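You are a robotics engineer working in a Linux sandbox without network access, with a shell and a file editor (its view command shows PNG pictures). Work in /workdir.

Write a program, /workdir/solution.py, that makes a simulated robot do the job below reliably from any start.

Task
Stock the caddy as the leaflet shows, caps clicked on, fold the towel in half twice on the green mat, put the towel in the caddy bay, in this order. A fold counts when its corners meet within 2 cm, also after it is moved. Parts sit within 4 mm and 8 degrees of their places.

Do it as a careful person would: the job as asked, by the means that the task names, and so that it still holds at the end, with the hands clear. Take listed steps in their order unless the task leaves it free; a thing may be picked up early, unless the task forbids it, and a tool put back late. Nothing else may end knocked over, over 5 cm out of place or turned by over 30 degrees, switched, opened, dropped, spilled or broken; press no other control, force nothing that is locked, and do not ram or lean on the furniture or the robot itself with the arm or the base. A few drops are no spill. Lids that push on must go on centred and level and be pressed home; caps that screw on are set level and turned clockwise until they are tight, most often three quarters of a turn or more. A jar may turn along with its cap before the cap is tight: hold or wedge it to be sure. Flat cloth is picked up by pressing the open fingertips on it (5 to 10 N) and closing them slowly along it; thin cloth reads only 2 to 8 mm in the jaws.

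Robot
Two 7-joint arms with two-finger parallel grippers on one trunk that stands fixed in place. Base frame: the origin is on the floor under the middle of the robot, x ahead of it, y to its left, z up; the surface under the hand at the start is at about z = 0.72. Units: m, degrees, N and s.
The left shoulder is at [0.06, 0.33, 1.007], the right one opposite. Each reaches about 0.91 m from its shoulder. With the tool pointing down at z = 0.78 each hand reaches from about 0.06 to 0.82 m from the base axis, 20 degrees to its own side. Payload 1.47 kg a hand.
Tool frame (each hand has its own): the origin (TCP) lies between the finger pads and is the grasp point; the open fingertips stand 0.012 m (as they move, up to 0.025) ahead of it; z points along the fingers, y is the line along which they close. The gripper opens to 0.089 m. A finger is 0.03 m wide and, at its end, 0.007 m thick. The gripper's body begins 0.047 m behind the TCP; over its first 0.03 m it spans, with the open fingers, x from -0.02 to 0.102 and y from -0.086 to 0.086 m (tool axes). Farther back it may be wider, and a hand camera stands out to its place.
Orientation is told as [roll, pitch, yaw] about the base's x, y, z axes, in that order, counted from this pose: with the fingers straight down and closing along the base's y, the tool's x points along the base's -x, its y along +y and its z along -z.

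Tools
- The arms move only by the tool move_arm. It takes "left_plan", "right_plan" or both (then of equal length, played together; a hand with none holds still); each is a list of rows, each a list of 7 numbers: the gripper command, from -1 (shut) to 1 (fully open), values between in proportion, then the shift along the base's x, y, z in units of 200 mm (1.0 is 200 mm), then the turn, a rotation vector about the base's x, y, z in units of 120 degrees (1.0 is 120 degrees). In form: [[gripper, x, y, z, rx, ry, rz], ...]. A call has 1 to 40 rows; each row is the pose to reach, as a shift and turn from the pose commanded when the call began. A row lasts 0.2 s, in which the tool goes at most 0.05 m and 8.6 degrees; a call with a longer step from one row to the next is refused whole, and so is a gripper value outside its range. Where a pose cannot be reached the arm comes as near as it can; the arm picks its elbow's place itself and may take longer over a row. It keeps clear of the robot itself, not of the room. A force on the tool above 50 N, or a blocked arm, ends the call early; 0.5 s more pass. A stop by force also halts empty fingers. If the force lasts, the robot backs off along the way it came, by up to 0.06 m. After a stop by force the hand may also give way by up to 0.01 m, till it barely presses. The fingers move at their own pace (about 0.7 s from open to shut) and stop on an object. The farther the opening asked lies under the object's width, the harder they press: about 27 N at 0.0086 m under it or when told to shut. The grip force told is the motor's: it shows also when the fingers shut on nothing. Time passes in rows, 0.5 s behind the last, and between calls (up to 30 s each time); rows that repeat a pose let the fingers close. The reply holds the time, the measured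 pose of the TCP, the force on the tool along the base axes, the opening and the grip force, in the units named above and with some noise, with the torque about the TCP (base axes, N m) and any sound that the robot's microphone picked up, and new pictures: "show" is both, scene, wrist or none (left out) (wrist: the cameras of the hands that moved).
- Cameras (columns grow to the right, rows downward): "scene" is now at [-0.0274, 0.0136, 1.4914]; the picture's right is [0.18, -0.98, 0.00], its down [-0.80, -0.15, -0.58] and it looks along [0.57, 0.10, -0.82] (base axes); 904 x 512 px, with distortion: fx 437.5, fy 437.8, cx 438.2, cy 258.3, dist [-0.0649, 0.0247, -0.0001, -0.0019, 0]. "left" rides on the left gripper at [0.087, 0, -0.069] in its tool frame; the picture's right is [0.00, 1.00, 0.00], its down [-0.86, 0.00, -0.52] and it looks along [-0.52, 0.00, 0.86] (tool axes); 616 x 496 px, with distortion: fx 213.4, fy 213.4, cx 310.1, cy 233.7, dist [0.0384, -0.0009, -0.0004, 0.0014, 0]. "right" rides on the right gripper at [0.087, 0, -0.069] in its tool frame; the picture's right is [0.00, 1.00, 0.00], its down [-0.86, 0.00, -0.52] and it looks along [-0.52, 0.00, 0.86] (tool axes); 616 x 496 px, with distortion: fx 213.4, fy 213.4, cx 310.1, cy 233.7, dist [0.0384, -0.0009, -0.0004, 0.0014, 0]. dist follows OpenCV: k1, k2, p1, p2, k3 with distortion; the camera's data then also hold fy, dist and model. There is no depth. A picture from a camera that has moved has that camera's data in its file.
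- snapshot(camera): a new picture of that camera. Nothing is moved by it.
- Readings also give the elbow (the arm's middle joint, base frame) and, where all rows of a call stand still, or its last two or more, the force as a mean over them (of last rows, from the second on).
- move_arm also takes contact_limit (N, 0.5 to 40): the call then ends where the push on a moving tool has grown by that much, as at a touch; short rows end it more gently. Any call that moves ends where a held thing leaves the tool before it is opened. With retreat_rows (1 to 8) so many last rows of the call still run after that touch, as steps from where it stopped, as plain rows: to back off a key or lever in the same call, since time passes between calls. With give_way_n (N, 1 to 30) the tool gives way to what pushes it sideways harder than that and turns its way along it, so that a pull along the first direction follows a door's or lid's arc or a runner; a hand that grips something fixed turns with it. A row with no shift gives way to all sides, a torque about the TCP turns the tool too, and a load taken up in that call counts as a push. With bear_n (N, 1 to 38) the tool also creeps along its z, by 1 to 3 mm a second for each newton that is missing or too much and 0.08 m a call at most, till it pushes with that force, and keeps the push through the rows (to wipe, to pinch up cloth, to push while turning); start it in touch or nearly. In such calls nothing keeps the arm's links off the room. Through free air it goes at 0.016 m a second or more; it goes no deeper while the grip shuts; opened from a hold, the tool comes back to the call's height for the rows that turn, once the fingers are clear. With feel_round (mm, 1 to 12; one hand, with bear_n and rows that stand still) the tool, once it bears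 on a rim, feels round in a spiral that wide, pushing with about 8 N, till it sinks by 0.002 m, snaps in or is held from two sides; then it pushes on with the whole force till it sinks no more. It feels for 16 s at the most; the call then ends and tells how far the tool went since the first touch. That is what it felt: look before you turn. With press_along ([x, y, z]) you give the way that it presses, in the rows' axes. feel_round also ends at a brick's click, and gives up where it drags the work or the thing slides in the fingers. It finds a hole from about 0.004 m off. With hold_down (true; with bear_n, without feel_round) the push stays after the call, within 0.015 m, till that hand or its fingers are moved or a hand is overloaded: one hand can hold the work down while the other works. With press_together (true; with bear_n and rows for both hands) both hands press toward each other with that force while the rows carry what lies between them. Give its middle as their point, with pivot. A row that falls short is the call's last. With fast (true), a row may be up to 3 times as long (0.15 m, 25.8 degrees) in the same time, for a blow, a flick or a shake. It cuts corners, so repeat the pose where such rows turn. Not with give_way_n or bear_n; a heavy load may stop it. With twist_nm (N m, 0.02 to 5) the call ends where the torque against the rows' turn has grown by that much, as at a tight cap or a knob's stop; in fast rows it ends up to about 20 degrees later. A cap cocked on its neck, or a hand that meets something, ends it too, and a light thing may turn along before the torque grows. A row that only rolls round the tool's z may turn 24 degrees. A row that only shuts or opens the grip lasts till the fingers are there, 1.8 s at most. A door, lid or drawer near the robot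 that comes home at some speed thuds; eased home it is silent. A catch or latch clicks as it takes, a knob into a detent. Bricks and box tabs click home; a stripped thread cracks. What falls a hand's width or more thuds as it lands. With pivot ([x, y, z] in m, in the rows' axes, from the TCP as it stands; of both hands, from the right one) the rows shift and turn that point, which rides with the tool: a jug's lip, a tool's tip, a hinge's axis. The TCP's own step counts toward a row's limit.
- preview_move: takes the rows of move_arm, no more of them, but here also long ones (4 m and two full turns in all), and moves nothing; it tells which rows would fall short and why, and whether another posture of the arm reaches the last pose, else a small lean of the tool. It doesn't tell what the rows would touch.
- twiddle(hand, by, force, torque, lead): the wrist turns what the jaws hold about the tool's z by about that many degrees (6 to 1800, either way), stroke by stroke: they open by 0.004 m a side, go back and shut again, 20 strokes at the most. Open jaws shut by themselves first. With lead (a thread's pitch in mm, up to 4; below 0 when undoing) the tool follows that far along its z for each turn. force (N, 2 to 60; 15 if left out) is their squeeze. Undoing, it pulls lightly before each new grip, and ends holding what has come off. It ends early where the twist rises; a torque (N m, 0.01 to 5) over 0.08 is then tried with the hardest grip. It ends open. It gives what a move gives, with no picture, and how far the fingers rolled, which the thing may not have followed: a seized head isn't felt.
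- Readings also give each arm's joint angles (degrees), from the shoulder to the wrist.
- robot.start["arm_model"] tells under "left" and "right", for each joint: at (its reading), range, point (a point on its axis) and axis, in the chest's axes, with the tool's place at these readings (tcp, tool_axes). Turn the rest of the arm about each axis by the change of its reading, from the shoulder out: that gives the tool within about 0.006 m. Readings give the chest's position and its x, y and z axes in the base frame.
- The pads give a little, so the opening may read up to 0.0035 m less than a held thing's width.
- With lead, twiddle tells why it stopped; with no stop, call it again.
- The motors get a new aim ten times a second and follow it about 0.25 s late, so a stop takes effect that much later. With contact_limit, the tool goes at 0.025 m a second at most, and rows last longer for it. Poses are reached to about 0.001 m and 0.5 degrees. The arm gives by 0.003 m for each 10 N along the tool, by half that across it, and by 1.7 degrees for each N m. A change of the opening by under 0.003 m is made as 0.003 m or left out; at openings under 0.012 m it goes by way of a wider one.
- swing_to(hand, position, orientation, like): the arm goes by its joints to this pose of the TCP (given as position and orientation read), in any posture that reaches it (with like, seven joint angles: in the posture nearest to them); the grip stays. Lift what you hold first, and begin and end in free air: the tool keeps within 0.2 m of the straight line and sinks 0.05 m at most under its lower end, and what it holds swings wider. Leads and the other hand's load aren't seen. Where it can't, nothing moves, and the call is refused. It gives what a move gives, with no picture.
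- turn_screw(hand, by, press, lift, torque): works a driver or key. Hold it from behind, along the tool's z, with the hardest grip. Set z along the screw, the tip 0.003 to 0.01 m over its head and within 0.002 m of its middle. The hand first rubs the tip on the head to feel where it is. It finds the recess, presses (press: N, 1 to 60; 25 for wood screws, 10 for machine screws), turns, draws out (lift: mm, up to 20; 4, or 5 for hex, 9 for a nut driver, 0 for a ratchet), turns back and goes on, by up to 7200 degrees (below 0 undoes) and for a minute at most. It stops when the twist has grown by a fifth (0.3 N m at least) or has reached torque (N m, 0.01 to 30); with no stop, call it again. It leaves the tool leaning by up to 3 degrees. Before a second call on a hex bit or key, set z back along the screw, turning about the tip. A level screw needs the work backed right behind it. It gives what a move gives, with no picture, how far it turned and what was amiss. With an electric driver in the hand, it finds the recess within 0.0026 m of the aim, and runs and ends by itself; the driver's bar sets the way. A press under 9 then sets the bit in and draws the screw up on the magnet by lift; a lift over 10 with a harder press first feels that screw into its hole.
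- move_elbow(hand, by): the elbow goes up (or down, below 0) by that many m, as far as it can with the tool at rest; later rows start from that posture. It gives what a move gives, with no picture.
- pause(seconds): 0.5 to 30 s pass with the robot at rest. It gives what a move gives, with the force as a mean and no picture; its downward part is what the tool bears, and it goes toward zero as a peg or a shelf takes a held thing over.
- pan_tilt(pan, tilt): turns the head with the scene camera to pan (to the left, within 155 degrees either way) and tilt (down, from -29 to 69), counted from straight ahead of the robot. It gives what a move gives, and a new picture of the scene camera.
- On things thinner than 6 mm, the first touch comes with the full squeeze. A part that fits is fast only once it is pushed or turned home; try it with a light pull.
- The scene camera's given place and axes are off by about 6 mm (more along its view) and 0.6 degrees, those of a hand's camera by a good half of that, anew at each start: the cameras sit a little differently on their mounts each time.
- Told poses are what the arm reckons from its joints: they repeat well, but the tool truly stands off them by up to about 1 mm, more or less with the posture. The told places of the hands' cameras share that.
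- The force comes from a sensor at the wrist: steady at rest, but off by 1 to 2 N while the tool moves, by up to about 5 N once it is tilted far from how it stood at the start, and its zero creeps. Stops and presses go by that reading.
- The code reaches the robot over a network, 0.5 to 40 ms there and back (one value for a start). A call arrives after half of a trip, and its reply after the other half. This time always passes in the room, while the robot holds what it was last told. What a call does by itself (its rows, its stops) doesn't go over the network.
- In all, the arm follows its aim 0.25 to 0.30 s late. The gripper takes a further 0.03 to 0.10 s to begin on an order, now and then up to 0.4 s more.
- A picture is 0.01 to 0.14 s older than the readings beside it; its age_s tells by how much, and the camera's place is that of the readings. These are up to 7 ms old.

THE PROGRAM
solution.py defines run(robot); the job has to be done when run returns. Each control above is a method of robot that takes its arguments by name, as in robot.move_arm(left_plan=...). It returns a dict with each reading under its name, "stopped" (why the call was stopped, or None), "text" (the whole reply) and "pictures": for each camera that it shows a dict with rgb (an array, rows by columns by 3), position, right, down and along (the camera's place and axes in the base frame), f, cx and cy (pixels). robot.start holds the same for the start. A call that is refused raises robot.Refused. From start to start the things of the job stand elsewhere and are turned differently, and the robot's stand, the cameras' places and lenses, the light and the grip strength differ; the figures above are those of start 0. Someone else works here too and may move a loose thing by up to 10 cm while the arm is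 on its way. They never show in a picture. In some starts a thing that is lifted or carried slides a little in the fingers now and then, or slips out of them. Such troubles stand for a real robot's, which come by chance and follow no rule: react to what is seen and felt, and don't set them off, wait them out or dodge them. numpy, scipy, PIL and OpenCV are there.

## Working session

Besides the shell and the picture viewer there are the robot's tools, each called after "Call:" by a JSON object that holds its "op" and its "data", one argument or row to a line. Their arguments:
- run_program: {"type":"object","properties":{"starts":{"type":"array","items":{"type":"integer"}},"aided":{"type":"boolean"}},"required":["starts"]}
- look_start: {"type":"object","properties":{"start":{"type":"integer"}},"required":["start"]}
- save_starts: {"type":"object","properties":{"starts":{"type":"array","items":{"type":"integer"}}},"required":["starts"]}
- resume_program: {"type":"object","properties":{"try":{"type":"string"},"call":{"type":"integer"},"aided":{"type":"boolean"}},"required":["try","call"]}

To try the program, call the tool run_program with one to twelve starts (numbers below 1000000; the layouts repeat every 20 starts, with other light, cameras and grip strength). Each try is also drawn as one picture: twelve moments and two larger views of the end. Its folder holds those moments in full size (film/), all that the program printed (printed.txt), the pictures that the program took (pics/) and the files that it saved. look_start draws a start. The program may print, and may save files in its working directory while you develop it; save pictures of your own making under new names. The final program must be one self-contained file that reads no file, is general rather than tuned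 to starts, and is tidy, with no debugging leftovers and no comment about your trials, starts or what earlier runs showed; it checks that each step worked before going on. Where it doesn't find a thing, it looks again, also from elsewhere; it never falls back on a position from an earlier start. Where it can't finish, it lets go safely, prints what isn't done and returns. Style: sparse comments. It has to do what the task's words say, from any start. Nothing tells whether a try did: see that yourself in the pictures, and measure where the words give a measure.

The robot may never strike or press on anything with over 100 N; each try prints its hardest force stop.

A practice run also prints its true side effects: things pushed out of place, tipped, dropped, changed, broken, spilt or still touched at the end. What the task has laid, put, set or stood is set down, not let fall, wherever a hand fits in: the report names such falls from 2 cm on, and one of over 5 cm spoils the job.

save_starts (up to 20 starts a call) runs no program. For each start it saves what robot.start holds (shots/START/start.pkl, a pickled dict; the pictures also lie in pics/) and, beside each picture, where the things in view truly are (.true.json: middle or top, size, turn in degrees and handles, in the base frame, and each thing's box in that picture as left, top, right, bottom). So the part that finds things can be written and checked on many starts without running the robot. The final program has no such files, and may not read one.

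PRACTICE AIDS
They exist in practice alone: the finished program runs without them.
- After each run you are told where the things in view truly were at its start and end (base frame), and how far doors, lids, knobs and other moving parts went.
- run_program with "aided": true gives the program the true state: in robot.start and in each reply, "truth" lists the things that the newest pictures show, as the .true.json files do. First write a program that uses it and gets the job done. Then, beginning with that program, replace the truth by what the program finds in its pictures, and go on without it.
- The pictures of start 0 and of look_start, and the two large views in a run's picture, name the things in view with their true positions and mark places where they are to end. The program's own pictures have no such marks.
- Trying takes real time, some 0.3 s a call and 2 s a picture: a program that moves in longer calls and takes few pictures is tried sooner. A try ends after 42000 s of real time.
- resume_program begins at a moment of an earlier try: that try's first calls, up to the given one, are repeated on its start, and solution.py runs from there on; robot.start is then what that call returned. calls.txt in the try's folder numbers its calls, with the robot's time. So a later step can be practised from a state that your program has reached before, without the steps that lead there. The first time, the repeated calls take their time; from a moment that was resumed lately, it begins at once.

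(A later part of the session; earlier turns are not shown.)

```bash
cd /workdir && cat src/50_cloth.py src/60_towel.py
```

```text
# ---------------------------------------------------------------- fingertip moves

TIP = 0.025
FINGER = 0.015


def gentle(poses):
    return all(np.linalg.norm(b[0] - a[0]) < 0.048 and (b[1] * a[1].inv()).magnitude() < math.radians(8.2)
               for a, b in zip(poses, poses[1:]))


class Hands:
    """Moves of the fingertips. A stance is (tip, nose, pitch, roll): the compass direction of the hand's camera
    side, how far the fingers point that way, and how far to the left of it. The hands lean further where their
    reach needs it."""

    def __init__(self, arms):
        self.arms = arms
        self.bearing, self.parked = {}, set()

    def tip(self, hand):
        pos, rot = self.arms.aim[hand]
        return pos - rot.apply(UP) * TIP

    def pose(self, hand, tip, nose, pitch, roll=0):
        rot = lean(roll, nose + 90) * attitude(nose + 180, pitch)
        return self.eased(hand, tip + rot.apply(UP) * TIP, rot)

    def eased(self, hand, pos, rot):
        tip = pos - rot.apply(UP) * TIP
        home, axis = self.arms.chain[hand].shoulder - tip, rot.apply(UP)
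        far = np.linalg.norm(home)
        least, most = np.arccos(np.clip((far ** 2 + 0.27 ** 2 - np.array([0.3, 0.695]) ** 2) / (2 * far * 0.27), -1, 0.97))
        angle = math.acos(axis @ home / far)
        rot = Rot.from_rotvec(unit(np.cross(home, axis)) * (np.clip(angle, least, most) - angle)) * rot
        return tip + rot.apply(UP) * TIP, rot

    def enter(self, hand, tip, nose, pitch=0):
        arrived = self.arms.swing(hand, *self.pose(hand, np.array(tip, float), nose, pitch))
        if arrived:
            self.bearing[hand] = (nose, pitch, 0)
            self.parked.discard(hand)
        return arrived

    def park(self, hand):
        if hand not in self.parked and self.enter(hand, [0.3, SIDES[hand] * 0.55, 1.03], 0):
            self.parked.add(hand)
        return hand in self.parked

    def go(self, ways, step=0.04, gap=None, **options):
        """Follow ways {hand: [stance, ...]} of equal length together; a stance may be cut short."""
        arms = self.arms
        rows = {h: [(*arms.aim[h], None)] for h in ways}
        last = {h: (self.tip(h), *self.bearing[h]) for h in ways}
        for goals in zip(*ways.values()):
            goals = {h: (np.array(goal[0], float), *goal[1:], *last[h][len(goal):]) for h, goal in zip(ways, goals)}
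            least = max(math.ceil(np.linalg.norm(goals[h][0] - last[h][0]) / step - 1e-6) for h in ways) or 1
            for count in range(least, least + 60):
                legs = {h: [self.pose(h, *(a + (b - a) * t for a, b in zip(last[h], goals[h])))
                            for t in np.arange(1, count + 1) / count] for h in ways}
                if all(gentle(legs[h]) and gentle([self.pose(h, *last[h]), legs[h][0]]) for h in ways):
                    break
            for h in ways:
                if not gentle([rows[h][-1], legs[h][0]]):
                    legs[h] = arms.line(h, *legs[h][0], start=rows[h][-1]) + legs[h][1:]
                rows[h] += [(*leg[:2], arms.gap[h] if gap is None else gap) for leg in legs[h]]
            last = goals
        self.bearing.update({h: last[h][1:] for h in ways})
        return arms.play({h: rows[h][1:] for h in ways}, **options)


# ---------------------------------------------------------------- the towel

LONG, SHORT = 0.36, 0.3
HOLDS = 0.0012
HIGH = 0.98
PITCH = 25
HEM = 0.045
# Compass directions that suit the arms' reach: of the towel drawn out, its diagonal, its length when spread, the first crease.
TRAIL, DIAGONAL, SPREAD, CREASE = 42, 105, -15, 120
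# How two hands stand on a line from the right to the left one: each nose's turn from that line, and the pitch.
FACING = ((-180, PITCH), (0, PITCH))
HANGING = ((-180, 0), (0, 0))
AHEAD = ((-135, PITCH), (-45, PITCH))
IN_LINE = ((0, 0), (0, 45))
APART = ((0, -15), (0, 20))
IN_BAY = ((0, -25), (0, 0))


def over(point, height, nose, pitch, roll=0):
    """The stance that has the fingers' lowest corners at a height over the mat."""
    return at(point, MAT + height + FINGER * abs(toward(pitch)[1])), nose, pitch, roll


def pair(middle, height, line, span, form, roll=0):
    return {hand: over(middle + side * toward(line) * span / 2, height, line + turn, pitch, roll)
            for (hand, side), (turn, pitch) in zip(SIDES.items(), form)}


class Towel:
    def __init__(self, arms, hands, caddy, bodies):
        self.arms, self.hands, self.caddy, self.bodies = arms, hands, caddy, bodies
        self.mat, self.holding, self.folds = None, set(), 0

    def go(self, ways, **options):
        arms, hands = self.arms, self.hands
        hands.go(ways, **options)
        if any(arms.opening(hand) < HOLDS for hand in self.holding):
            raise Missed('the towel slipped out')
        if 'contact_limit' not in options and any(np.linalg.norm(hands.tip(h) - way[-1][0]) > 0.015 for h, way in ways.items()):
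            raise Missed('a hand did not get there')

    def both(self, stances, **options):
        self.go({hand: [stance[hand] for stance in stances] for hand in HANDS}, **options)

    def enter(self, stances):
        for hand, (tip, nose, pitch, _) in stances.items():
            if not self.hands.enter(hand, at(tip, HIGH), nose, pitch):
                raise Missed('a hand did not get there')

    def held(self):
        """The middle, direction and length of the line between the fingertips."""
        left, right = (self.hands.tip(hand)[:2] for hand in HANDS)
        return (left + right) / 2, heading(left - right), np.linalg.norm(left - right)

    def withdraw(self, which=HANDS):
        hands = self.hands
        busy = [hand for hand in which if hand not in hands.parked]
        if busy:
            hands.go({hand: [(at(hands.tip(hand), max(HIGH, hands.tip(hand)[2])),)] for hand in busy})
        for hand in busy[::-1] * 2:
            hands.park(hand)

    def survey(self):
        """Find the mat, and learn from its edges how the cameras are mounted."""
        arms, hands = self.arms, self.hands
        for turn in (0, 20, -20):
            if turn:
                arms.robot.pan_tilt(pan=10 + turn, tilt=55)
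            views = {'scene': [arms.look('scene')]}
            rough = spot_mat(views['scene'][0])
            if rough:
                break
        else:
            raise Failed('the mat was not found')
        for hand, side in SIDES.items():
            stances = [(at(rough.world(uv), z), side * nose, 0) for uv, z, nose in (
                ((-0.13, 0.1 * side - 0.04), HIGH, -50), ((-0.1, -0.06), 0.92, 30), ((-0.06, 0.05 * side - 0.02), HIGH, 100))]
            if hands.enter(hand, *stances[0]):
                views[hand] = [arms.look(hand)]
                for stance in stances[1:]:
                    hands.go({hand: [stance]})
                    views[hand].append(arms.look(hand))
            self.withdraw()
        self.mat, fixes = fit_mat(views, rough)
        arms.fix.update(fixes)
        log('mat', self.mat.xy.round(4), round(self.mat.yaw, 2), (self.mat.half * 2).round(4), {k: v.round(4).tolist() for k, v in fixes.items()})

    def outline(self):
        return towel_in(self.arms.look('scene'), self.mat.world([0, -0.12]), (0.3, 0.36), 0.002)

    def unmoved(self, outline):
        """Make sure that no mat shows where the towel was."""
        view = self.arms.look('scene')
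        shift = 0.008 * np.array([toward(angle) for angle in range(0, 360, 90)])
        bare = (view.sample(green_map(view), lifted(outline.points[::7, None] + shift, MAT)) > 0.5).all(1)
        if bare.mean() > 0.01:
            raise Missed('the towel was moved')

    def pinch(self, stances, gap, anchor=np.zeros(2)):
        """Pinch up the cloth under the stances; with an anchor direction, the finger on that side stands still."""
        arms = self.arms
        press = {'bear_n': 5.5, 'press_along': [0, 0, -1]}
        self.go({hand: [stance] for hand, stance in stances.items()}, gap=gap, step=0.02)
        arms.play({hand: [(*arms.aim[hand], gap)] * 5 for hand in stances}, **press)
        arms.play({hand: [(arms.aim[hand][0] + at(anchor * (gap - rest) / 2, 0), arms.aim[hand][1], rest)
                          for rest in np.linspace(gap, 0.015, 10)[1:]] for hand in stances}, **press)
        arms.play({hand: [(arms.aim[hand][0] + 0.005 * UP, arms.aim[hand][1], rest) for rest in (0.015, 0.015, 0)]
                   for hand in stances})
        self.hands.go({hand: [(self.hands.tip(hand) + 0.02 * UP,)] for hand in stances}, step=0.015)
        self.holding |= {hand for hand in stances if arms.opening(hand) >= HOLDS}
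        log('   pinch', arms.reply['time_s'], {h: arms.opening(h) for h in stances})
        return self.holding >= set(stances)

    def let_go(self, which, gap=0.04):
        """Open, and draw the fingers back along the pinched ridge."""
        hands = self.hands
        self.holding -= set(which)
        self.arms.play({hand: [(*self.arms.aim[hand], gap)] for hand in which})
        hands.go({hand: [(hands.tip(hand) + at(-back * toward(hands.bearing[hand][0]), up),)
                         for back, up in ((0.015, 0.012), (0.03, 0.07))] for hand in which}, step=0.02)

    def put_down(self):
        """Lay on the mat whatever the hands still hold."""
        hands = self.hands
        self.holding = {hand for hand in self.holding if self.arms.opening(hand) >= HOLDS}
        self.withdraw([hand for hand in HANDS if hand not in self.holding])
        if self.holding:
            tips = {hand: hands.tip(hand) for hand in self.holding}
            middle = np.mean(list(tips.values()), 0)
            shift = self.mat.world(np.clip(self.mat.local(middle[:2]), -0.13, 0.13)) - middle[:2]
            if np.linalg.norm(shift) > 0.03:
                hands.go({hand: [(at(tip, 1.05),), (at(tip[:2] + shift, 1.05),)] for hand, tip in tips.items()})
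            for z, options in ((min(middle[2], MAT + 0.08), {}), (MAT + 0.025, {'contact_limit': 6})):
                hands.go({hand: [(at(hands.tip(hand), z),)] for hand in tips}, **options)
            self.let_go(list(tips))

    # Spreading

    def stance_at(self, hand, tip, height, inset=0.02, skew=0):
        point, inward = tip
        outward = heading(point - self.arms.chain[hand].shoulder[:2])
        nose = outward + np.clip(wrap(inward + skew - outward), -135, 135)
        return over(point + inset * toward(inward + skew / 3) + FINGER * toward(nose), height, nose, PITCH)

    def scoop(self, hand, tip, skew=0):
        """Pinch a tip of the towel, (point, direction of the cloth), after a close look."""
        if hand in self.hands.parked:
            point, *bearing = self.stance_at(hand, tip, 0)
            self.enter({hand: (point + [0, 0.1 * SIDES[hand], 0], *bearing)})
        self.go({hand: [self.stance_at(hand, tip, 0.12, 0, skew)]}, gap=0.06)
        for inset in (0.02, 0.025, 0.03):
            self.go({hand: [self.stance_at(hand, tip, 0.05, 0, skew)]}, gap=0.06)
            seen = towel_in(self.arms.look(hand), tip[0], 0.045, 0.001).tip(tip[1] + skew)
            log('  scoop', hand, seen[0].round(3), round(seen[1]), 'from', tip[0].round(3), round(tip[1]), nearest(seen[0]))
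            if np.linalg.norm(seen[0] - tip[0]) > 0.04:
                raise Missed('the towel is not where it was')
            self.go({hand: [self.stance_at(hand, seen, 0.04, inset, skew)]})
            if self.pinch({hand: self.stance_at(hand, seen, 0.004, inset, skew)}, 0.06):
                return
        raise Missed('the fingers caught no cloth')

    def loose_tip(self, outline):
        """The sharpest tip of the heap that the left hand has room to take."""
        def cost(tip):
            pos, rot = self.hands.pose('left', *self.stance_at('left', tip, 0.01))
            room = room_for(pos + np.vstack(hand_points(0.06)) @ tool_axes(rot).T, self.bodies, self.caddy)
            return abs(outline.angle(tip[0]) - 80) + 0.2 * abs(wrap(tip[1])) + 1000 * (room < 0.015)

        return min((outline.tip(inward) for inward in range(-120, 121, 15)), key=cost)

    def trail(self):
        """Let the towel hang from the left hand, and draw it out on the mat; returns the tip that hung lowest."""
        hands = self.hands
        start, way = self.mat.world([-0.225, -0.2]), toward(TRAIL)
        self.go({'left': [(at(hands.tip('left'), HIGH), hands.bearing['left'][0], 0), over(start, 0.47, -120, 0)]})
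        corners(self.arms)
        self.go({'left': [over(start + s * way, height, -120, 0) for s, height in ((0.04, 0.42), (0.4, 0.17), (0.53, 0.025))]}, step=0.03)
        return towel_in(self.arms.look('scene'), start + 0.2 * way, 0.25, 0.002).tip(TRAIL)

    def stretch(self, middle, height, line, most, form, limit):
        """Draw the hands apart until the cloth between them is taut; returns the span that leaves it just slack."""
        self.both([pair(middle, height, line, most, form)], step=0.005, contact_limit=limit)
        log('   span', round(self.held()[2], 3), [self.arms.opening(h) for h in HANDS])
        return self.held()[2] - 0.002 * limit

    def opposite_corners(self, outline):
        """Take two opposite corners: the tip that hangs lowest is a corner, and from that one the opposite corner."""
        tip = self.loose_tip(outline)
        for turn in range(4):
            self.scoop('left', tip)
            tip = self.trail()
            log('  tail', round(np.linalg.norm(tip[0] - self.hands.tip('left')[:2]), 3), round(tip[1]), nearest(tip[0]))
            if turn and np.linalg.norm(tip[0] - self.hands.tip('left')[:2]) > 0.41:
                return self.scoop('right', tip)
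            self.let_go(['left'])
            self.go({'left': [(at(self.hands.tip('left'), MAT + 0.16),)]})
        raise Missed('no corner of the towel came free')

    def short_edge(self):
        """Lay the towel down folded along its diagonal, and move one hand to the free corner that lies on top."""
        end, way = self.mat.world([0.04, 0.04]), toward(DIAGONAL - 90)
        middle, line, span = self.held()
        span = min(span, 0.38)
        self.both([pair(middle, 0.17, line, span, HANGING), pair(end - 0.26 * way, 0.28, DIAGONAL, span, HANGING)])
        span = self.stretch(end - 0.26 * way, 0.28, DIAGONAL, 0.46, HANGING, 3)
        self.both([pair(end - s * way, height, DIAGONAL, span, HANGING) for s, height in
                   ((0.28, 0.24), (0.24, 0.2), (0.14, 0.15), (0.06, 0.09), (0, 0.018))], step=0.03)
        view = self.arms.look('scene')
        outline = towel_in(view, end - 0.17 * way, 0.13, 0.002)
        tips = {hand: outline.tip(DIAGONAL - 90 + 25 * side) for hand, side in SIDES.items()}
        middle = (tips['left'][0] + tips['right'][0]) / 2 + 0.05 * way
        seams = {hand: seam(view, middle, heading(self.hands.tip(hand)[:2] - tips[hand][0])) for hand in HANDS}
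        tip = tips['right' if seams['right'] > 0.9 * seams['left'] else 'left']
        hand = max(HANDS, key=lambda hand: np.linalg.norm(self.hands.tip(hand)[:2] - tip[0]))
        log('  seams', {h: round(1000 * float(v)) for h, v in seams.items()}, hand, [nearest(t[0]) for t in tips.values()])
        self.let_go([hand])
        self.scoop(hand, tip, -30 * SIDES[hand])

    def lay_out(self):
        """Let the towel hang from the ends of a short edge, and lay it out toward the robot."""
        end, way = self.mat.world([-0.165, 0.045]), toward(SPREAD)
        middle, line, span = self.held()
        span = min(span, 0.24)
        self.both([pair(middle + 0.06 * way, 0.17, line, span, AHEAD), pair(end + 0.31 * way, 0.38, SPREAD + 90, span, AHEAD)], step=0.03)
        span = self.stretch(end + 0.31 * way, 0.38, SPREAD + 90, 0.35, AHEAD, 1.5)
        corners(self.arms)
        self.both([pair(end + s * way, height, SPREAD + 90, span, AHEAD) for s, height in
                   ((0.34, 0.34), (0.32, 0.295), (0.24, 0.235), (0.14, 0.155), (0.04, 0.06), (0, 0.01))], step=0.03)
        self.let_go(HANDS, 0.03)

    # Folding

    def fold_once(self, quad):
        """Pinch the middles of the long edges, so that the halves hang together, and lay them down."""
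        left, right = (corner + unit(near - corner) * LONG / 2 for corner, near in zip(quad.front, quad.back))
        middle, line, span = (left + right) / 2, heading(left - right), np.linalg.norm(left - right) - 0.014 - 2 * FINGER
        self.enter(pair(middle, 0, line, span + 0.06, FACING))
        self.both([pair(middle, 0.04, line, span, FACING)], gap=0.05)
        self.unmoved(quad.outline)
        if not self.pinch(pair(middle, 0.004, line, span, FACING), 0.05):
            raise Missed('the fingers caught no cloth')
        way = toward(CREASE + 90)
        start = self.mat.world([-0.06, -0.005]) - 0.11 * way
        self.both([pair(middle, 0.115, line, span, FACING), pair(start - 0.015 * way, 0.2, CREASE, span, FACING)], step=0.03)
        span = self.stretch(start - 0.015 * way, 0.2, CREASE, SHORT, FACING, 1.5)
        corners(self.arms)
        self.both([pair(start + s * way, height, CREASE, span, FACING) for s, height in
                   ((0, 0.154), (0.03, 0.129), (0.165, 0.019), (0.175, 0.007))], step=0.02)
        self.let_go(HANDS, 0.022)

    def hem(self, quad, form, roll):
        """Gather the back edge with both hands, all layers together, leaving the rest as it lies."""
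        edge = quad.back[::-1]
        line = heading(edge[0] - edge[1])
        way = toward(line + 90)
        left, right = (end - side * toward(line) * (0.012 + FINGER * toward(pitch)[0])
                       for end, side, (_, pitch) in zip(edge, SIDES.values(), form))
        middle, span = (left + right) / 2 + (HEM - 0.03) * way, np.linalg.norm(left - right)
        self.enter(pair(middle, 0, line, span + 0.1, form))
        self.both([pair(middle, 0.04, line, span, form, roll)], gap=0.06)
        self.unmoved(quad.outline)
        if not self.pinch(pair(middle, 0.004, line, span, form, roll), 0.06, way):
            raise Missed('the fingers caught no cloth')

    def comb(self, middle, height, line, span, form, way):
        """Open, and stroke the gathered edge flat."""
        self.holding = set()
        self.arms.play({hand: [(*self.arms.aim[hand], 0.04)] for hand in HANDS})
        self.both([pair(middle + s * way, height + up, line, span, form) for s, up in ((0, 0.004), (0.08, 0))], step=0.01)
        self.both([pair(middle + 0.08 * way, height + 0.04, line, span, form)])

    def pat(self, middle, line, span, form):
        arms = self.arms
        self.both([pair(middle, height, line, span, form) for height in (0.06, 0.015)], gap=0, step=0.02)
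        arms.play({hand: [(*arms.aim[hand], 0)] * 12 for hand in HANDS}, bear_n=18, press_along=[0, 0, -1])
        self.both([pair(middle, 0.06, line, span, form)], step=0.02)

    def fold_twice(self, quad):
        """Lay one end of the strip over onto the other."""
        edge, goal = quad.back[::-1], quad.front[::-1]
        self.hem(quad, IN_LINE, 5)
        middle, line, span = self.held()
        turned = heading(goal[0] - goal[1])
        way = toward(turned + 90)
        end = goal.mean(0) + (middle - edge.mean(0)) @ toward(line) * toward(turned) - (HEM + 0.007) * way
        radius = np.linalg.norm(end - middle) / 2
        self.both([pair(middle + (end - middle) * (1 - toward(angle)[0]) / 2, 0.015 + 0.85 * radius * toward(angle)[1],
                        line + (turned - line) * angle / 180, span, IN_LINE) for angle in range(30, 180, 20)], step=0.02)
        spread_of(self.arms, 'placed', 'right')
        self.comb(end, 0.015, turned, span, IN_LINE, way)
        spread_of(self.arms, 'combed', 'right')
        self.pat(goal.mean(0) - 0.016 * way, turned, span + 0.015, IN_LINE)

    def carry(self, quad):
        """Take the folded towel by its crease and lay it in the bay, the same side up."""
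        self.hem(quad, APART, 10)
        middle, line, span = self.held()
        bay = self.caddy.world(BAY)
        across = (self.caddy.yaw + 90) % 180
        way = toward(across - 90)
        self.both([pair(middle + s * toward(line + 90), height, line, span, APART) for s, height in ((0.03, 0.1), (0.05, 0.2))]
                  + [pair(bay - 0.085 * way + s * toward(across), height, across, span, IN_BAY) for s, height in ((0.1, 0.2), (0, 0.17))], step=0.03)
        spread_of(self.arms, 'hang')
        self.both([pair(bay + s * way, height, across, span, IN_BAY) for s, height in
                   ((-0.1, 0.135), (-0.075, 0.112), (-0.03, 0.07), (0.005, 0.03), (0.025, 0.02))], step=0.015)
        spread_of(self.arms, 'laid', 'right')
        self.holding = set()
        self.arms.play({hand: [(*self.arms.aim[hand], 0.03)] for hand in HANDS})
        self.both([pair(bay + s * way, height, across, span, IN_BAY) for s, height in ((0.028, 0.035), (0.025, 0.07))], step=0.015)
        spread_of(self.arms, 'combed', 'right')
        self.both([pair(bay, 0.26, across, span + 0.04, IN_BAY)])

    def advance(self):
        """Do what the towel needs next; True once it is in the bay."""
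        outline = self.outline()
        strip, flat = outline.quad(CREASE, 0.004 * self.folds), outline.quad(SPREAD, 0)
        log('STEP', self.arms.reply['time_s'], 'folds', self.folds)
        folded(self.folds)
        if self.folds == 2 and strip.fits((0.135, 0.17), (0.16, 0.205)):
            self.carry(strip)
            return True
        if self.folds == 1 and strip.fits((0.265, 0.32), (0.16, 0.2)):
            self.fold_twice(strip)
            self.folds = 2
            return False
        self.folds = 0
        if flat.fits((0.305, 0.38), (0.25, 0.315), 0.05, 0.035) and flat.sides[3] > 0.28:
            self.fold_once(flat)
            self.folds = 1
            return False
        self.opposite_corners(outline)
        self.short_edge()
        self.lay_out()
        return False

    def stow(self):
        self.survey()
        for _ in range(ROUNDS):
            try:
                if self.advance():
                    return self.withdraw()
            except (Missed, self.arms.robot.Refused) as reason:
                print(f'Looking again: {reason}.')
                log('MISSED', self.arms.reply['time_s'], reason)
                self.put_down()
            self.withdraw()
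        raise Failed('the towel could not be folded and laid in the bay')


ROUNDS = 9
```

```bash
cd /workdir && cat src/40_mat.py dev/dbg.py dev/common.py dev/e35.py dev/mks.sh
```

```text
# ---------------------------------------------------------------- the mat and the towel in pictures

class Mat:
    def __init__(self, x, y, yaw, depth, width):
        self.xy, self.yaw, self.half = np.array([x, y], float), float(yaw), np.array([depth, width]) / 2

    def world(self, uv):
        return self.xy + np.asarray(uv, float) @ turn2(self.yaw).T

    def local(self, xy):
        return (np.asarray(xy, float) - self.xy) @ turn2(self.yaw)


def channels(view):
    return cv2.split(cv2.GaussianBlur(view.rgb.astype(np.float32), (0, 0), 0.7) + 1)


def green_map(view):
    r, g, b = channels(view)
    return ramp(g / r, 1.15, 1.3) * ramp(g / b, 0.9, 1.0) * ramp(g, 15, 25)


def yellow_map(view):
    r, g, b = channels(view)
    return ramp(b / np.minimum(r, g), 0.62, 0.42) * ramp(g / r, 1.3, 1.15) * ramp(g / r, 0.55, 0.62) * ramp(g, 20, 30)


def largest_patch(mask):
    labels, count = ndimage.label(mask)
    return labels == 1 + np.bincount(labels.ravel(), minlength=2)[1:].argmax() if count else mask


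def spot_mat(view):
    """The mat's rough place in a picture of the table, or None."""
    grid = level_grid((0.6, 0.2), (0.4, 0.6), 0.004, MAT)
    green = largest_patch(ndimage.binary_opening(view.sample(green_map(view), grid) > 0.5, iterations=3))
    if green.sum() * 0.004 ** 2 < 0.05:
        return None
    centre, size, angle = cv2.minAreaRect(grid[green][:, :2].astype(np.float32))
    quarter = round(angle / 90)
    return Mat(*centre, angle - 90 * quarter, *(size[::-1] if quarter % 2 else size))


def mat_rims(view, mat, reach):
    """Pixels on the mat's edges, each with its edge's outward normal in the mat's axes."""
    grey, green = log_grey(view), green_map(view)
    offsets = np.linspace(-reach, reach, 25)
    pixels, normals = [], []
    for normal in np.array([(1, 0), (0, 1), (-1, 0), (0, -1)]):
        line = (normal + np.linspace(-0.95, 0.95, 40)[:, None] * normal[::-1]) * mat.half
        inner, outer = (view.sample(grey, lifted(mat.world(line[:, None] + (offsets + d)[:, None] * normal), MAT), 9)
                        for d in (-0.001, 0.001))
        offset, strength = peak_offsets(np.exp(outer) - np.exp(inner), offsets)
        rim = line + offset[:, None] * normal
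        keep = (strength > 12) & (outer.max(1) < 8) & (view.sample(green, lifted(mat.world(rim - 0.006 * normal), MAT)) > 0.5)
        rim = view.project(lifted(mat.world(rim), MAT))
        keep &= in_sight(view, rim)
        pixels.append(rim[keep])
        normals.append(np.tile(normal, (keep.sum(), 1)))
    return np.vstack(pixels), np.vstack(normals)


def fit_mat(views, mat):
    """Refine the mat and the mounting errors of the cameras in views {camera: [view, ...]} together."""
    prior = np.concatenate([[*mat.xy, mat.yaw, *(2 * mat.half)], *(seen[0].fix for seen in views.values())])
    spread = np.array([0.03, 0.03, 5, 0.03, 0.03] + [0.005, 0.005, 0.005, 0.009, 0.009, 0.009] * len(views))

    def unpack(values):
        return Mat(*values[:5]), [view.with_fix(fix) for fix, seen in zip(values[5:].reshape(-1, 6), views.values())
                                  for view in seen]

    def misfit(values, rims):
        mat, fixed = unpack(values)
        errors = [(mat.local(view.on_level(pixels, MAT)[:, :2]) * normals).sum(1) - np.abs(normals) @ mat.half
                  for view, (pixels, normals) in zip(fixed, rims) if len(pixels)]
        return np.concatenate([*errors, (values - prior) / spread * 0.001])

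    state = prior
    for reach in (0.03, 0.012, 0.005, 0.003):
        mat, fixed = unpack(state)
        rims = [mat_rims(view, mat, reach) for view in fixed]
        state = optimize.least_squares(misfit, state, args=(rims,), loss='cauchy', f_scale=reach / 4, x_scale=spread,
                                       max_nfev=15).x
    return Mat(*state[:5]), dict(zip(views, state[5:].reshape(-1, 6)))


def towel_in(view, centre, half, cell, z=MAT + 0.002):
    grid = level_grid(centre, half, cell, z)
    mask = (view.sample(yellow_map(view), grid) > 0.5) & in_sight(view, view.project(grid))
    return Outline(grid[largest_patch(ndimage.binary_opening(mask))][:, :2], cell, view.pos - z * UP)


class Outline:
    """The points of a level that the towel covers, as seen from eye (with its height over that level)."""

    def __init__(self, points, cell, eye):
        if len(points) * cell ** 2 < 2e-4:
            raise Missed('the towel is not where it was')
        self.points, self.cell, self.eye = points, cell, eye
        self.area = len(points) * cell ** 2

    def near(self, point, radius):
        return self.points[np.linalg.norm(self.points - point, axis=1) < radius]

    def angle(self, tip):
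        """The angle that the cloth fills round a point."""
        return 360 * len(self.near(tip, 0.04)) * self.cell ** 2 / (math.pi * 0.04 ** 2)

    def tip(self, inward):
        """The outermost point against a compass direction, and the direction in which the cloth lies from it."""
        points = self.points
        for _ in range(2):
            depth = points @ toward(inward)
            tip = points[depth < depth.min() + 0.004].mean(0)
            tip += toward(inward) * (depth.min() - tip @ toward(inward))
            points = self.near(tip, 0.045)
            inward += np.clip(wrap(heading(points.mean(0) - tip) - inward), -20, 20) if len(points) else 0
        return tip, inward

    def quad(self, axis, thick):
        """The figure of four straight edges that fits a towel so thick, lying roughly along a compass direction."""
        axis += (cv2.minAreaRect(self.points.astype(np.float32))[2] - axis + 45) % 90 - 45
        lines = []
        for normal in (axis + turn for turn in (0, 90, 180, 270)):
            out, along = (self.points @ turn2(normal)).T
            bins = np.linspace(*(along.min() + np.ptp(along) * np.array([0.12, 0.88])), 13)
            rim = [out[(along >= a) & (along < b)].max(initial=out.min()) for a, b in zip(bins, bins[1:])]
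            slope, offset = stats.siegelslopes(rim, (bins[1:] + bins[:-1]) / 2)
            offset -= thick * max(0, offset + slope * bins[6] - self.eye[:2] @ toward(normal)) / self.eye[2]
            lines.append((*(toward(normal) - np.clip(slope, -0.5, 0.5) * toward(normal + 90)),
                          offset + (slope - np.clip(slope, -0.5, 0.5)) * bins[6]))
        return Quad(np.array([np.linalg.solve(both[:, :2], both[:, 2]) for both in np.stack([lines, np.roll(lines, -1, 0)], 1)]), self)


class Quad:
    """Corners in the order front left, back left, back right, front right; the front is along the axis."""

    def __init__(self, corners, outline):
        self.corners, self.outline = corners, outline
        self.sides = np.linalg.norm(corners - np.roll(corners, -1, 0), axis=1)
        self.front, self.back = corners[[0, 3]], corners[[1, 2]]
        self.axis = heading(self.front.mean(0) - self.back.mean(0))

    def fits(self, lengths, widths, most_skew=0.035, most_gap=0.025):
        """Whether it is a rectangle with its sides in these ranges, filled to its corners."""
        skew = np.ptp(np.linalg.norm(self.corners[:2] - self.corners[2:], axis=1))
        gaps = [np.linalg.norm(self.outline.points - corner, axis=1).min() for corner in self.corners]
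        filled = self.outline.area / max(cv2.contourArea(self.corners.astype(np.float32)), 1e-6)
        log('   quad', self.corners.round(3).tolist(), 'sides', self.sides.round(3), 'skew %.3f' % skew, 'gaps', np.round(gaps, 3), 'filled %.3f' % filled)
        return (all(low < side < high for side, (low, high) in zip(self.sides, (lengths, widths) * 2))
                and skew < most_skew and max(gaps) < most_gap and abs(filled - 1.02) < 0.08)


def seam(view, centre, direction):
    """How plainly an edge that lies on more cloth runs in about a compass direction near a point."""
    grey, yellow, best = np.log(view.rgb[..., :2].astype(np.float32).mean(2) + 6), yellow_map(view), 0.0
    for angle in direction + np.arange(-18, 19, 2):
        grid = lifted(centre + level_grid((0, 0), 0.11, 0.0015, 0)[..., :2] @ turn2(angle).T, MAT + 0.003)
        inside = ndimage.minimum_filter(view.sample(yellow, grid) > 0.5, (41, 11), mode='constant')
        shade = ndimage.uniform_filter1d(view.sample(grey, grid), 41, axis=0)
        best = max(best, (np.minimum(np.roll(shade, 2, 1), np.roll(shade, -2, 1)) - shade)[inside].max(initial=0))
    return best

# ---- dev only
import pickle, time
def note(a, h, tag=''):
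    r = a.reply
    keep = [l[:170] for l in r['text'].split('\n') if not l.startswith(('left_', 'right_', 'chest', 'head', 'time', 'left joints', 'right joints', 'stopped in row'))]
    log(tag, "t", r['time_s'], f"{r[h + '_position']} {r[h + '_orientation']} F{r[h + '_force']} o{r[h + '_opening']} g{r[h + '_grip_force']} q{[round(v) for v in r[h + '_joint angles']]}", 'STOP' if r['stopped'] else '', keep or '')
def truth(r):
    return {t['name']: t for t in r.get('truth', [])}
def tw(r):
    t = truth(r).get('towel')
    if t:
        c = np.array(t['own_corners'])
        log("   towel", t['own_corners'], 'open', t['lies_open'], 'top', t['top_z'], 'sides', np.round(np.linalg.norm(c - np.roll(c, 1, 0), axis=1), 3))
        return c
def brief(a, h, tag):
    r = a.reply
    log(f"{tag} {h[0]} t{r['time_s']} z{r[h+'_position'][2]} F{r[h+'_force']} o{r[h+'_opening']} g{r[h+'_grip_force']}", [l[:110] for l in r['text'].split('\n') if not l.startswith(('left_', 'right_', 'chest', 'head', 'time', 'left joints', 'right joints', 'stops so'))] or '')
def park(a, h):
    a.swing(h, np.array([0.3, a.chain[h].side * 0.55, 1.05]), attitude(180))
def corners(a, cam='scene'):
    return tw(a.robot.snapshot(camera=cam))
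MODEL = {'left': {'at': [31.41, -6.32, -2.9, 120.87, -0.37, 65.41, -151.31], 'range': [[-175.0, 175.0], [-116.0, 118.0], [-175.0, 175.0], [-3.0, 181.0], [-175.0, 175.0], [-95.0, 178.0], [-175.0, 175.0]], 'point': [[0.06, 0.33, 0.0], [0.06, 0.33, 0.0], [0.0325, 0.3468, 0.2912], [0.0783, 0.3219, 0.297], [0.3801, 0.1574, 0.2251], [0.3801, 0.1574, 0.2251], [0.4469, 0.1209, 0.1281]], 'axis': [[0.0, 0.0, -1.0], [0.5212, 0.8534, 0.0], [0.0939, -0.0573, -0.9939], [0.4777, 0.8785, -0.0056], [-0.7979, 0.4365, 0.4157], [0.48, 0.8773, 0.0002], [-0.0005, 0.0, 1.0]], 'slides': [False, False, False, False, False, False, False], 'tcp': [0.4469, 0.1209, -0.0217], 'tool_axes': [[-1.0, 0.0, -0.0005], [0.0, 1.0, 0.0], [0.0005, 0.0, -1.0]]}, 'right': {'at': [80.16, -31.32, -48.12, 124.14, -23.24, 78.9, -138.75], 'range': [[-175.0, 175.0], [-116.0, 118.0], [-175.0, 175.0], [-3.0, 181.0], [-175.0, 175.0], [-95.0, 178.0], [-175.0, 175.0]], 'point': [[0.06, -0.33, 0.0], [0.06, -0.33, 0.0], [0.034, -0.4801, 0.2503], [0.0776, -0.4573, 0.2685], [0.3607, -0.2496, 0.2726], [0.3607, -0.2496, 0.2726], [0.4179, -0.1995, 0.1756]], 'axis': [[0.0, 0.0, 1.0], [-0.9853, 0.171, 0.0], [-0.0889, -0.5122, 0.8543], [-0.5489, 0.7408, 0.3871], [0.7378, 0.6471, -0.1922], [-0.6594, 0.7518, -0.0002], [0.0003, 0.0, -1.0]], 'slides': [False, False, False, False, False, False, False], 'tcp': [0.4179, -0.1995, 0.0258], 'tool_axes': [[-1.0, -0.0001, -0.0003], [-0.0001, 1.0, 0.0], [0.0003, 0.0, -1.0]]}}
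LOG = []
def log(*args):
    with open('log.txt', 'a') as f: print(*args, file=f)
def resumed(robot):
    robot.start.setdefault('arm_model', MODEL)
    a = Arms(robot)
    for h in HANDS:
        a.gap[h] = 0 if a.opening(h) < 0.012 else a.opening(h)
    return a
def hands_resumed(a):
    H = Hands(a)
    for h in HANDS:
        r = a.aim[h][1]; nose = wrap(split(r)[1] + 180)
        f = lambda v: (r.inv() * lean(v[2], v[0] + 90) * attitude(v[0] + 180, v[1])).as_rotvec()
        H.bearing[h] = tuple(optimize.least_squares(f, [nose, 0, 0]).x.round(1))
    return H

_play = Arms.play
def _logged(self, ways, **options):
    ok = _play(self, ways, **options)
    if not ok and 'as much as was asked' not in self.reply['text'] or 'thud' in self.reply['text']: log('   !!', self.reply['time_s'], [l[:200] for l in self.reply['text'].split('\n') if not l.startswith(('left_', 'right_', 'chest', 'head', 'time', 'left joints', 'right joints', 'stops so'))], [[round(v) for v in self.reply[h + '_joint angles']] for h in ways])
    return ok
Arms.play = _logged
_swing = Arms.swing
def _swung(self, hand, pos, rot):
    ok = _swing(self, hand, pos, rot)
    if not ok: log('   !! swing failed', hand, np.round(pos, 3), rot.as_euler('xyz', degrees=True).round())
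    return ok
Arms.swing = _swung

NAMES={'air duster can':'can','wipes pot':'pot','blue spray bottle':'blue bottle','green spray bottle':'green bottle','swab tube':'swab tube','keyboard brush':'brush','label remover bottle':'remover','blue spray cap':'blue cap','green spray cap':'green cap','red spray cap':'red cap','teal pot lid':'lid'}
TRUE = {}
SHOTS = []
def _look(self, camera):
    r = dict(self.robot.snapshot(camera=camera), time_s=self.reply.get('time_s', 0))
    for n, t in truth(r).items():
        n = NAMES.get(n, n); old = TRUE.get(n)
        if old and 'centre' in t and n != 'towel' and np.linalg.norm(np.subtract(t['centre'], old['centre'])) > 0.004 and n != TRUE.get('held'):
            log('  ## MOVED', n, old['centre'], '->', t['centre'], 'tilt', t.get('tilt'), 'yaw', old['yaw'], t['yaw'], 'between', old['t'], r['time_s'])
        TRUE[n] = dict(t, t=r['time_s'])
    TRUE['now'] = r['time_s']
    p = r['pictures'][camera]
    SHOTS.append(dict(camera=camera, t=r['time_s'], fix=self.fix[camera].copy(), truth=truth(r), gap=self.opening(camera) if camera in HANDS else None,
                      pose={h: (self.pose(h)[0], self.pose(h)[1].as_matrix()) for h in HANDS}))
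    pickle.dump(SHOTS, open('shots.pkl', 'wb'))
    return View(p, self.fix[camera], self.opening(camera) if camera in HANDS else None)
Arms.look = _look
def off(body):
    t = TRUE.get(body.name)
    if not t: return 'no truth'
    e = (body.point(body.shape.height / 2) - t['centre']) * 1000
    return f"[{e[0]:.1f} {e[1]:.1f} {e[2]:.1f} tilt {t['tilt']}{'' if t['t'] == TRUE['now'] else ' OLD'}]"

_pick = Stocker.pick
def _picked(self, body, *args):
    TRUE['held'] = None
    _pick(self, body, *args)
    TRUE['held'] = body.name
Stocker.pick = _picked

def spread_of(a, tag, cam='scene'):
    t = truth(a.robot.snapshot(camera=cam)).get('towel')
    if not t: return log(tag, 'no towel')
    c = np.array(t['own_corners']); d = c[:, None] - c[None]
    log(tag, 'mean', c.mean(0).round(3), 'rel', ((c - c.mean(0)) * 1000).round().astype(int).tolist(), 'max xy %.0f 3d %.0f' % (1000 * np.linalg.norm(d[..., :2], axis=2).max(), 1000 * np.linalg.norm(d, axis=2).max()), 'open', t['lies_open'], 'top', t['top_z'], 'o', a.opening('left'), a.opening('right'))
    return c
def start2(robot):
    a = resumed(robot); T = Towel(a); H = T.hands = hands_resumed(a)
    T.mat = Mat(0.5603, 0.2494, 0, 0.46, 0.40)
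    a.fix.update(scene=np.array([0.0047, -0.0034, 0.0051, -0.0057, -0.0015, -0.0062]), left=np.array([0.0003, -0.0017, -0.0097, -0.0023, 0.006, 0.0031]), right=np.array([-0.0016, -0.0012, 0.0016, 0.0023, -0.0071, 0.0023]))
    return a, T, H

def own():
    t = TRUE.get('towel')
    return np.array(t['own_corners']) if t else None
def nearest(p):
    c = own()
    if c is None: return ''
    d = np.linalg.norm(c[:, :2] - p, axis=1); return f'true corner {d.argmin()} at {1000 * d.min():.0f} z {c[d.argmin(), 2]}'
def folded(folds):
    c = own()
    if c is None: return
    d = 1000 * np.linalg.norm(c[:, None] - c[None], axis=2)
    log('   true', c.round(3).tolist(), 'open', TRUE['towel']['lies_open'], 'top', TRUE['towel']['top_z'], 'DIST', np.sort(d[np.triu_indices(4, 1)]).round().astype(int).tolist())
def stocked(caddy):
    s = Stocker.__new__(Stocker); s.caddy, s.bodies = caddy, {}
    for n in ORDER: s.bodies[n] = s.seat(n)
    return list(s.bodies.values())

import traceback, os
_advance = Towel.advance
STATES = []
def _adv(self):
    STATES.append(dict(t=self.arms.reply['time_s'], mat=[*self.mat.xy, self.mat.yaw, *(2 * self.mat.half)], caddy=[*self.caddy.xy, self.caddy.yaw],
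                       fix={k: v.tolist() for k, v in self.arms.fix.items()}, folds=self.folds))
    pickle.dump(STATES, open('states.pkl', 'wb'))
    return _advance(self)
Towel.advance = _adv
def coin(n=2): return os.urandom(1)[0] % n
def towel_only(robot):
    a = Arms(robot); H = Hands(a)
    H.park('left')
    S = Stocker(a, H)
    S.survey()
    T = truth(robot.start); bodies = []
    for n, t in T.items():
        if n in NAMES: bodies.append(Body(NAMES[n], at(t['centre'], TABLE)))
    log('STOCKED', a.reply['time_s'])
    a.move('right', at(a.aim['right'][0], 1.0), gap=FULL)
    H.park('right')
    try:
        Towel(a, H, S.caddy, bodies).stow()
    except Failed as e:
        log('FAILED', e)
    except Exception:
        log(traceback.format_exc()); print('CRASH in towel')
    a.look('scene'); log('END', a.reply['time_s']); folded(2)

T0 = {}
def advance(self):
    outline = self.outline()
    strip, flat = outline.quad(CREASE, 0.004 * self.folds), outline.quad(SPREAD, 0)
    log('STEP', self.arms.reply['time_s'], 'folds', self.folds)
    STATES.append(dict(t=self.arms.reply['time_s'], mat=[*self.mat.xy, self.mat.yaw, *(2 * self.mat.half)], caddy=[*self.caddy.xy, self.caddy.yaw],
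                       fix={k: v.tolist() for k, v in self.arms.fix.items()}, folds=self.folds))
    pickle.dump(STATES, open('states.pkl', 'wb'))
    folded(self.folds)
    spent = self.arms.reply['time_s'] - T0.setdefault('t', self.arms.reply['time_s'])
    if spent > 400: raise Failed('time')
    if self.folds == 2 and strip.fits((0.12, 0.19), (0.15, 0.22), .06, .04):
        self.carry(strip)
        return True
    if self.folds == 1 and strip.fits((0.25, 0.33), (0.15, 0.215), .05, .035):
        self.fold_twice(strip)
        self.folds = 2
        return False
    self.folds = 0
    if flat.fits((0.305, 0.38), (0.25, 0.315), 0.05, 0.035) and flat.sides[3] > 0.28:
        self.fold_once(flat)
        self.folds = 1
        return False
    if spent > 200: raise Failed('time')
    self.opposite_corners(outline)
    self.short_edge()
    self.lay_out()
    return False
Towel.advance = advance

def run(robot):
    a = Arms(robot); H = Hands(a)
    H.park('left')
    S = Stocker(a, H)
    try:
        S.stock()
    except Failed as e:
        print('FAILED', e); log('FAILED', e)
    except Exception:
        log(traceback.format_exc()); print('CRASH in stock')
    log('STOCKED', a.reply['time_s'])
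    a.move('right', at(a.aim['right'][0], 1.0), gap=FULL)
    H.park('right')
    try:
        if a.reply['time_s'] < 600: Towel(a, H, S.caddy, list(S.bodies.values())).stow()
    except Failed as e:
        log('FAILED', e)
    except Exception:
        log(traceback.format_exc()); print('CRASH in towel')
    a.look('scene'); log('END', a.reply['time_s']); folded(2)
#!/bin/bash
cd /workdir; cat src/[0-8]*.py dev/dbg.py dev/common.py "$@" > solution.py; python3 -c "import ast;ast.parse(open('solution.py').read())"; python3 -m pyflakes solution.py 2>/dev/null | grep undefined; wc -l solution.py
```

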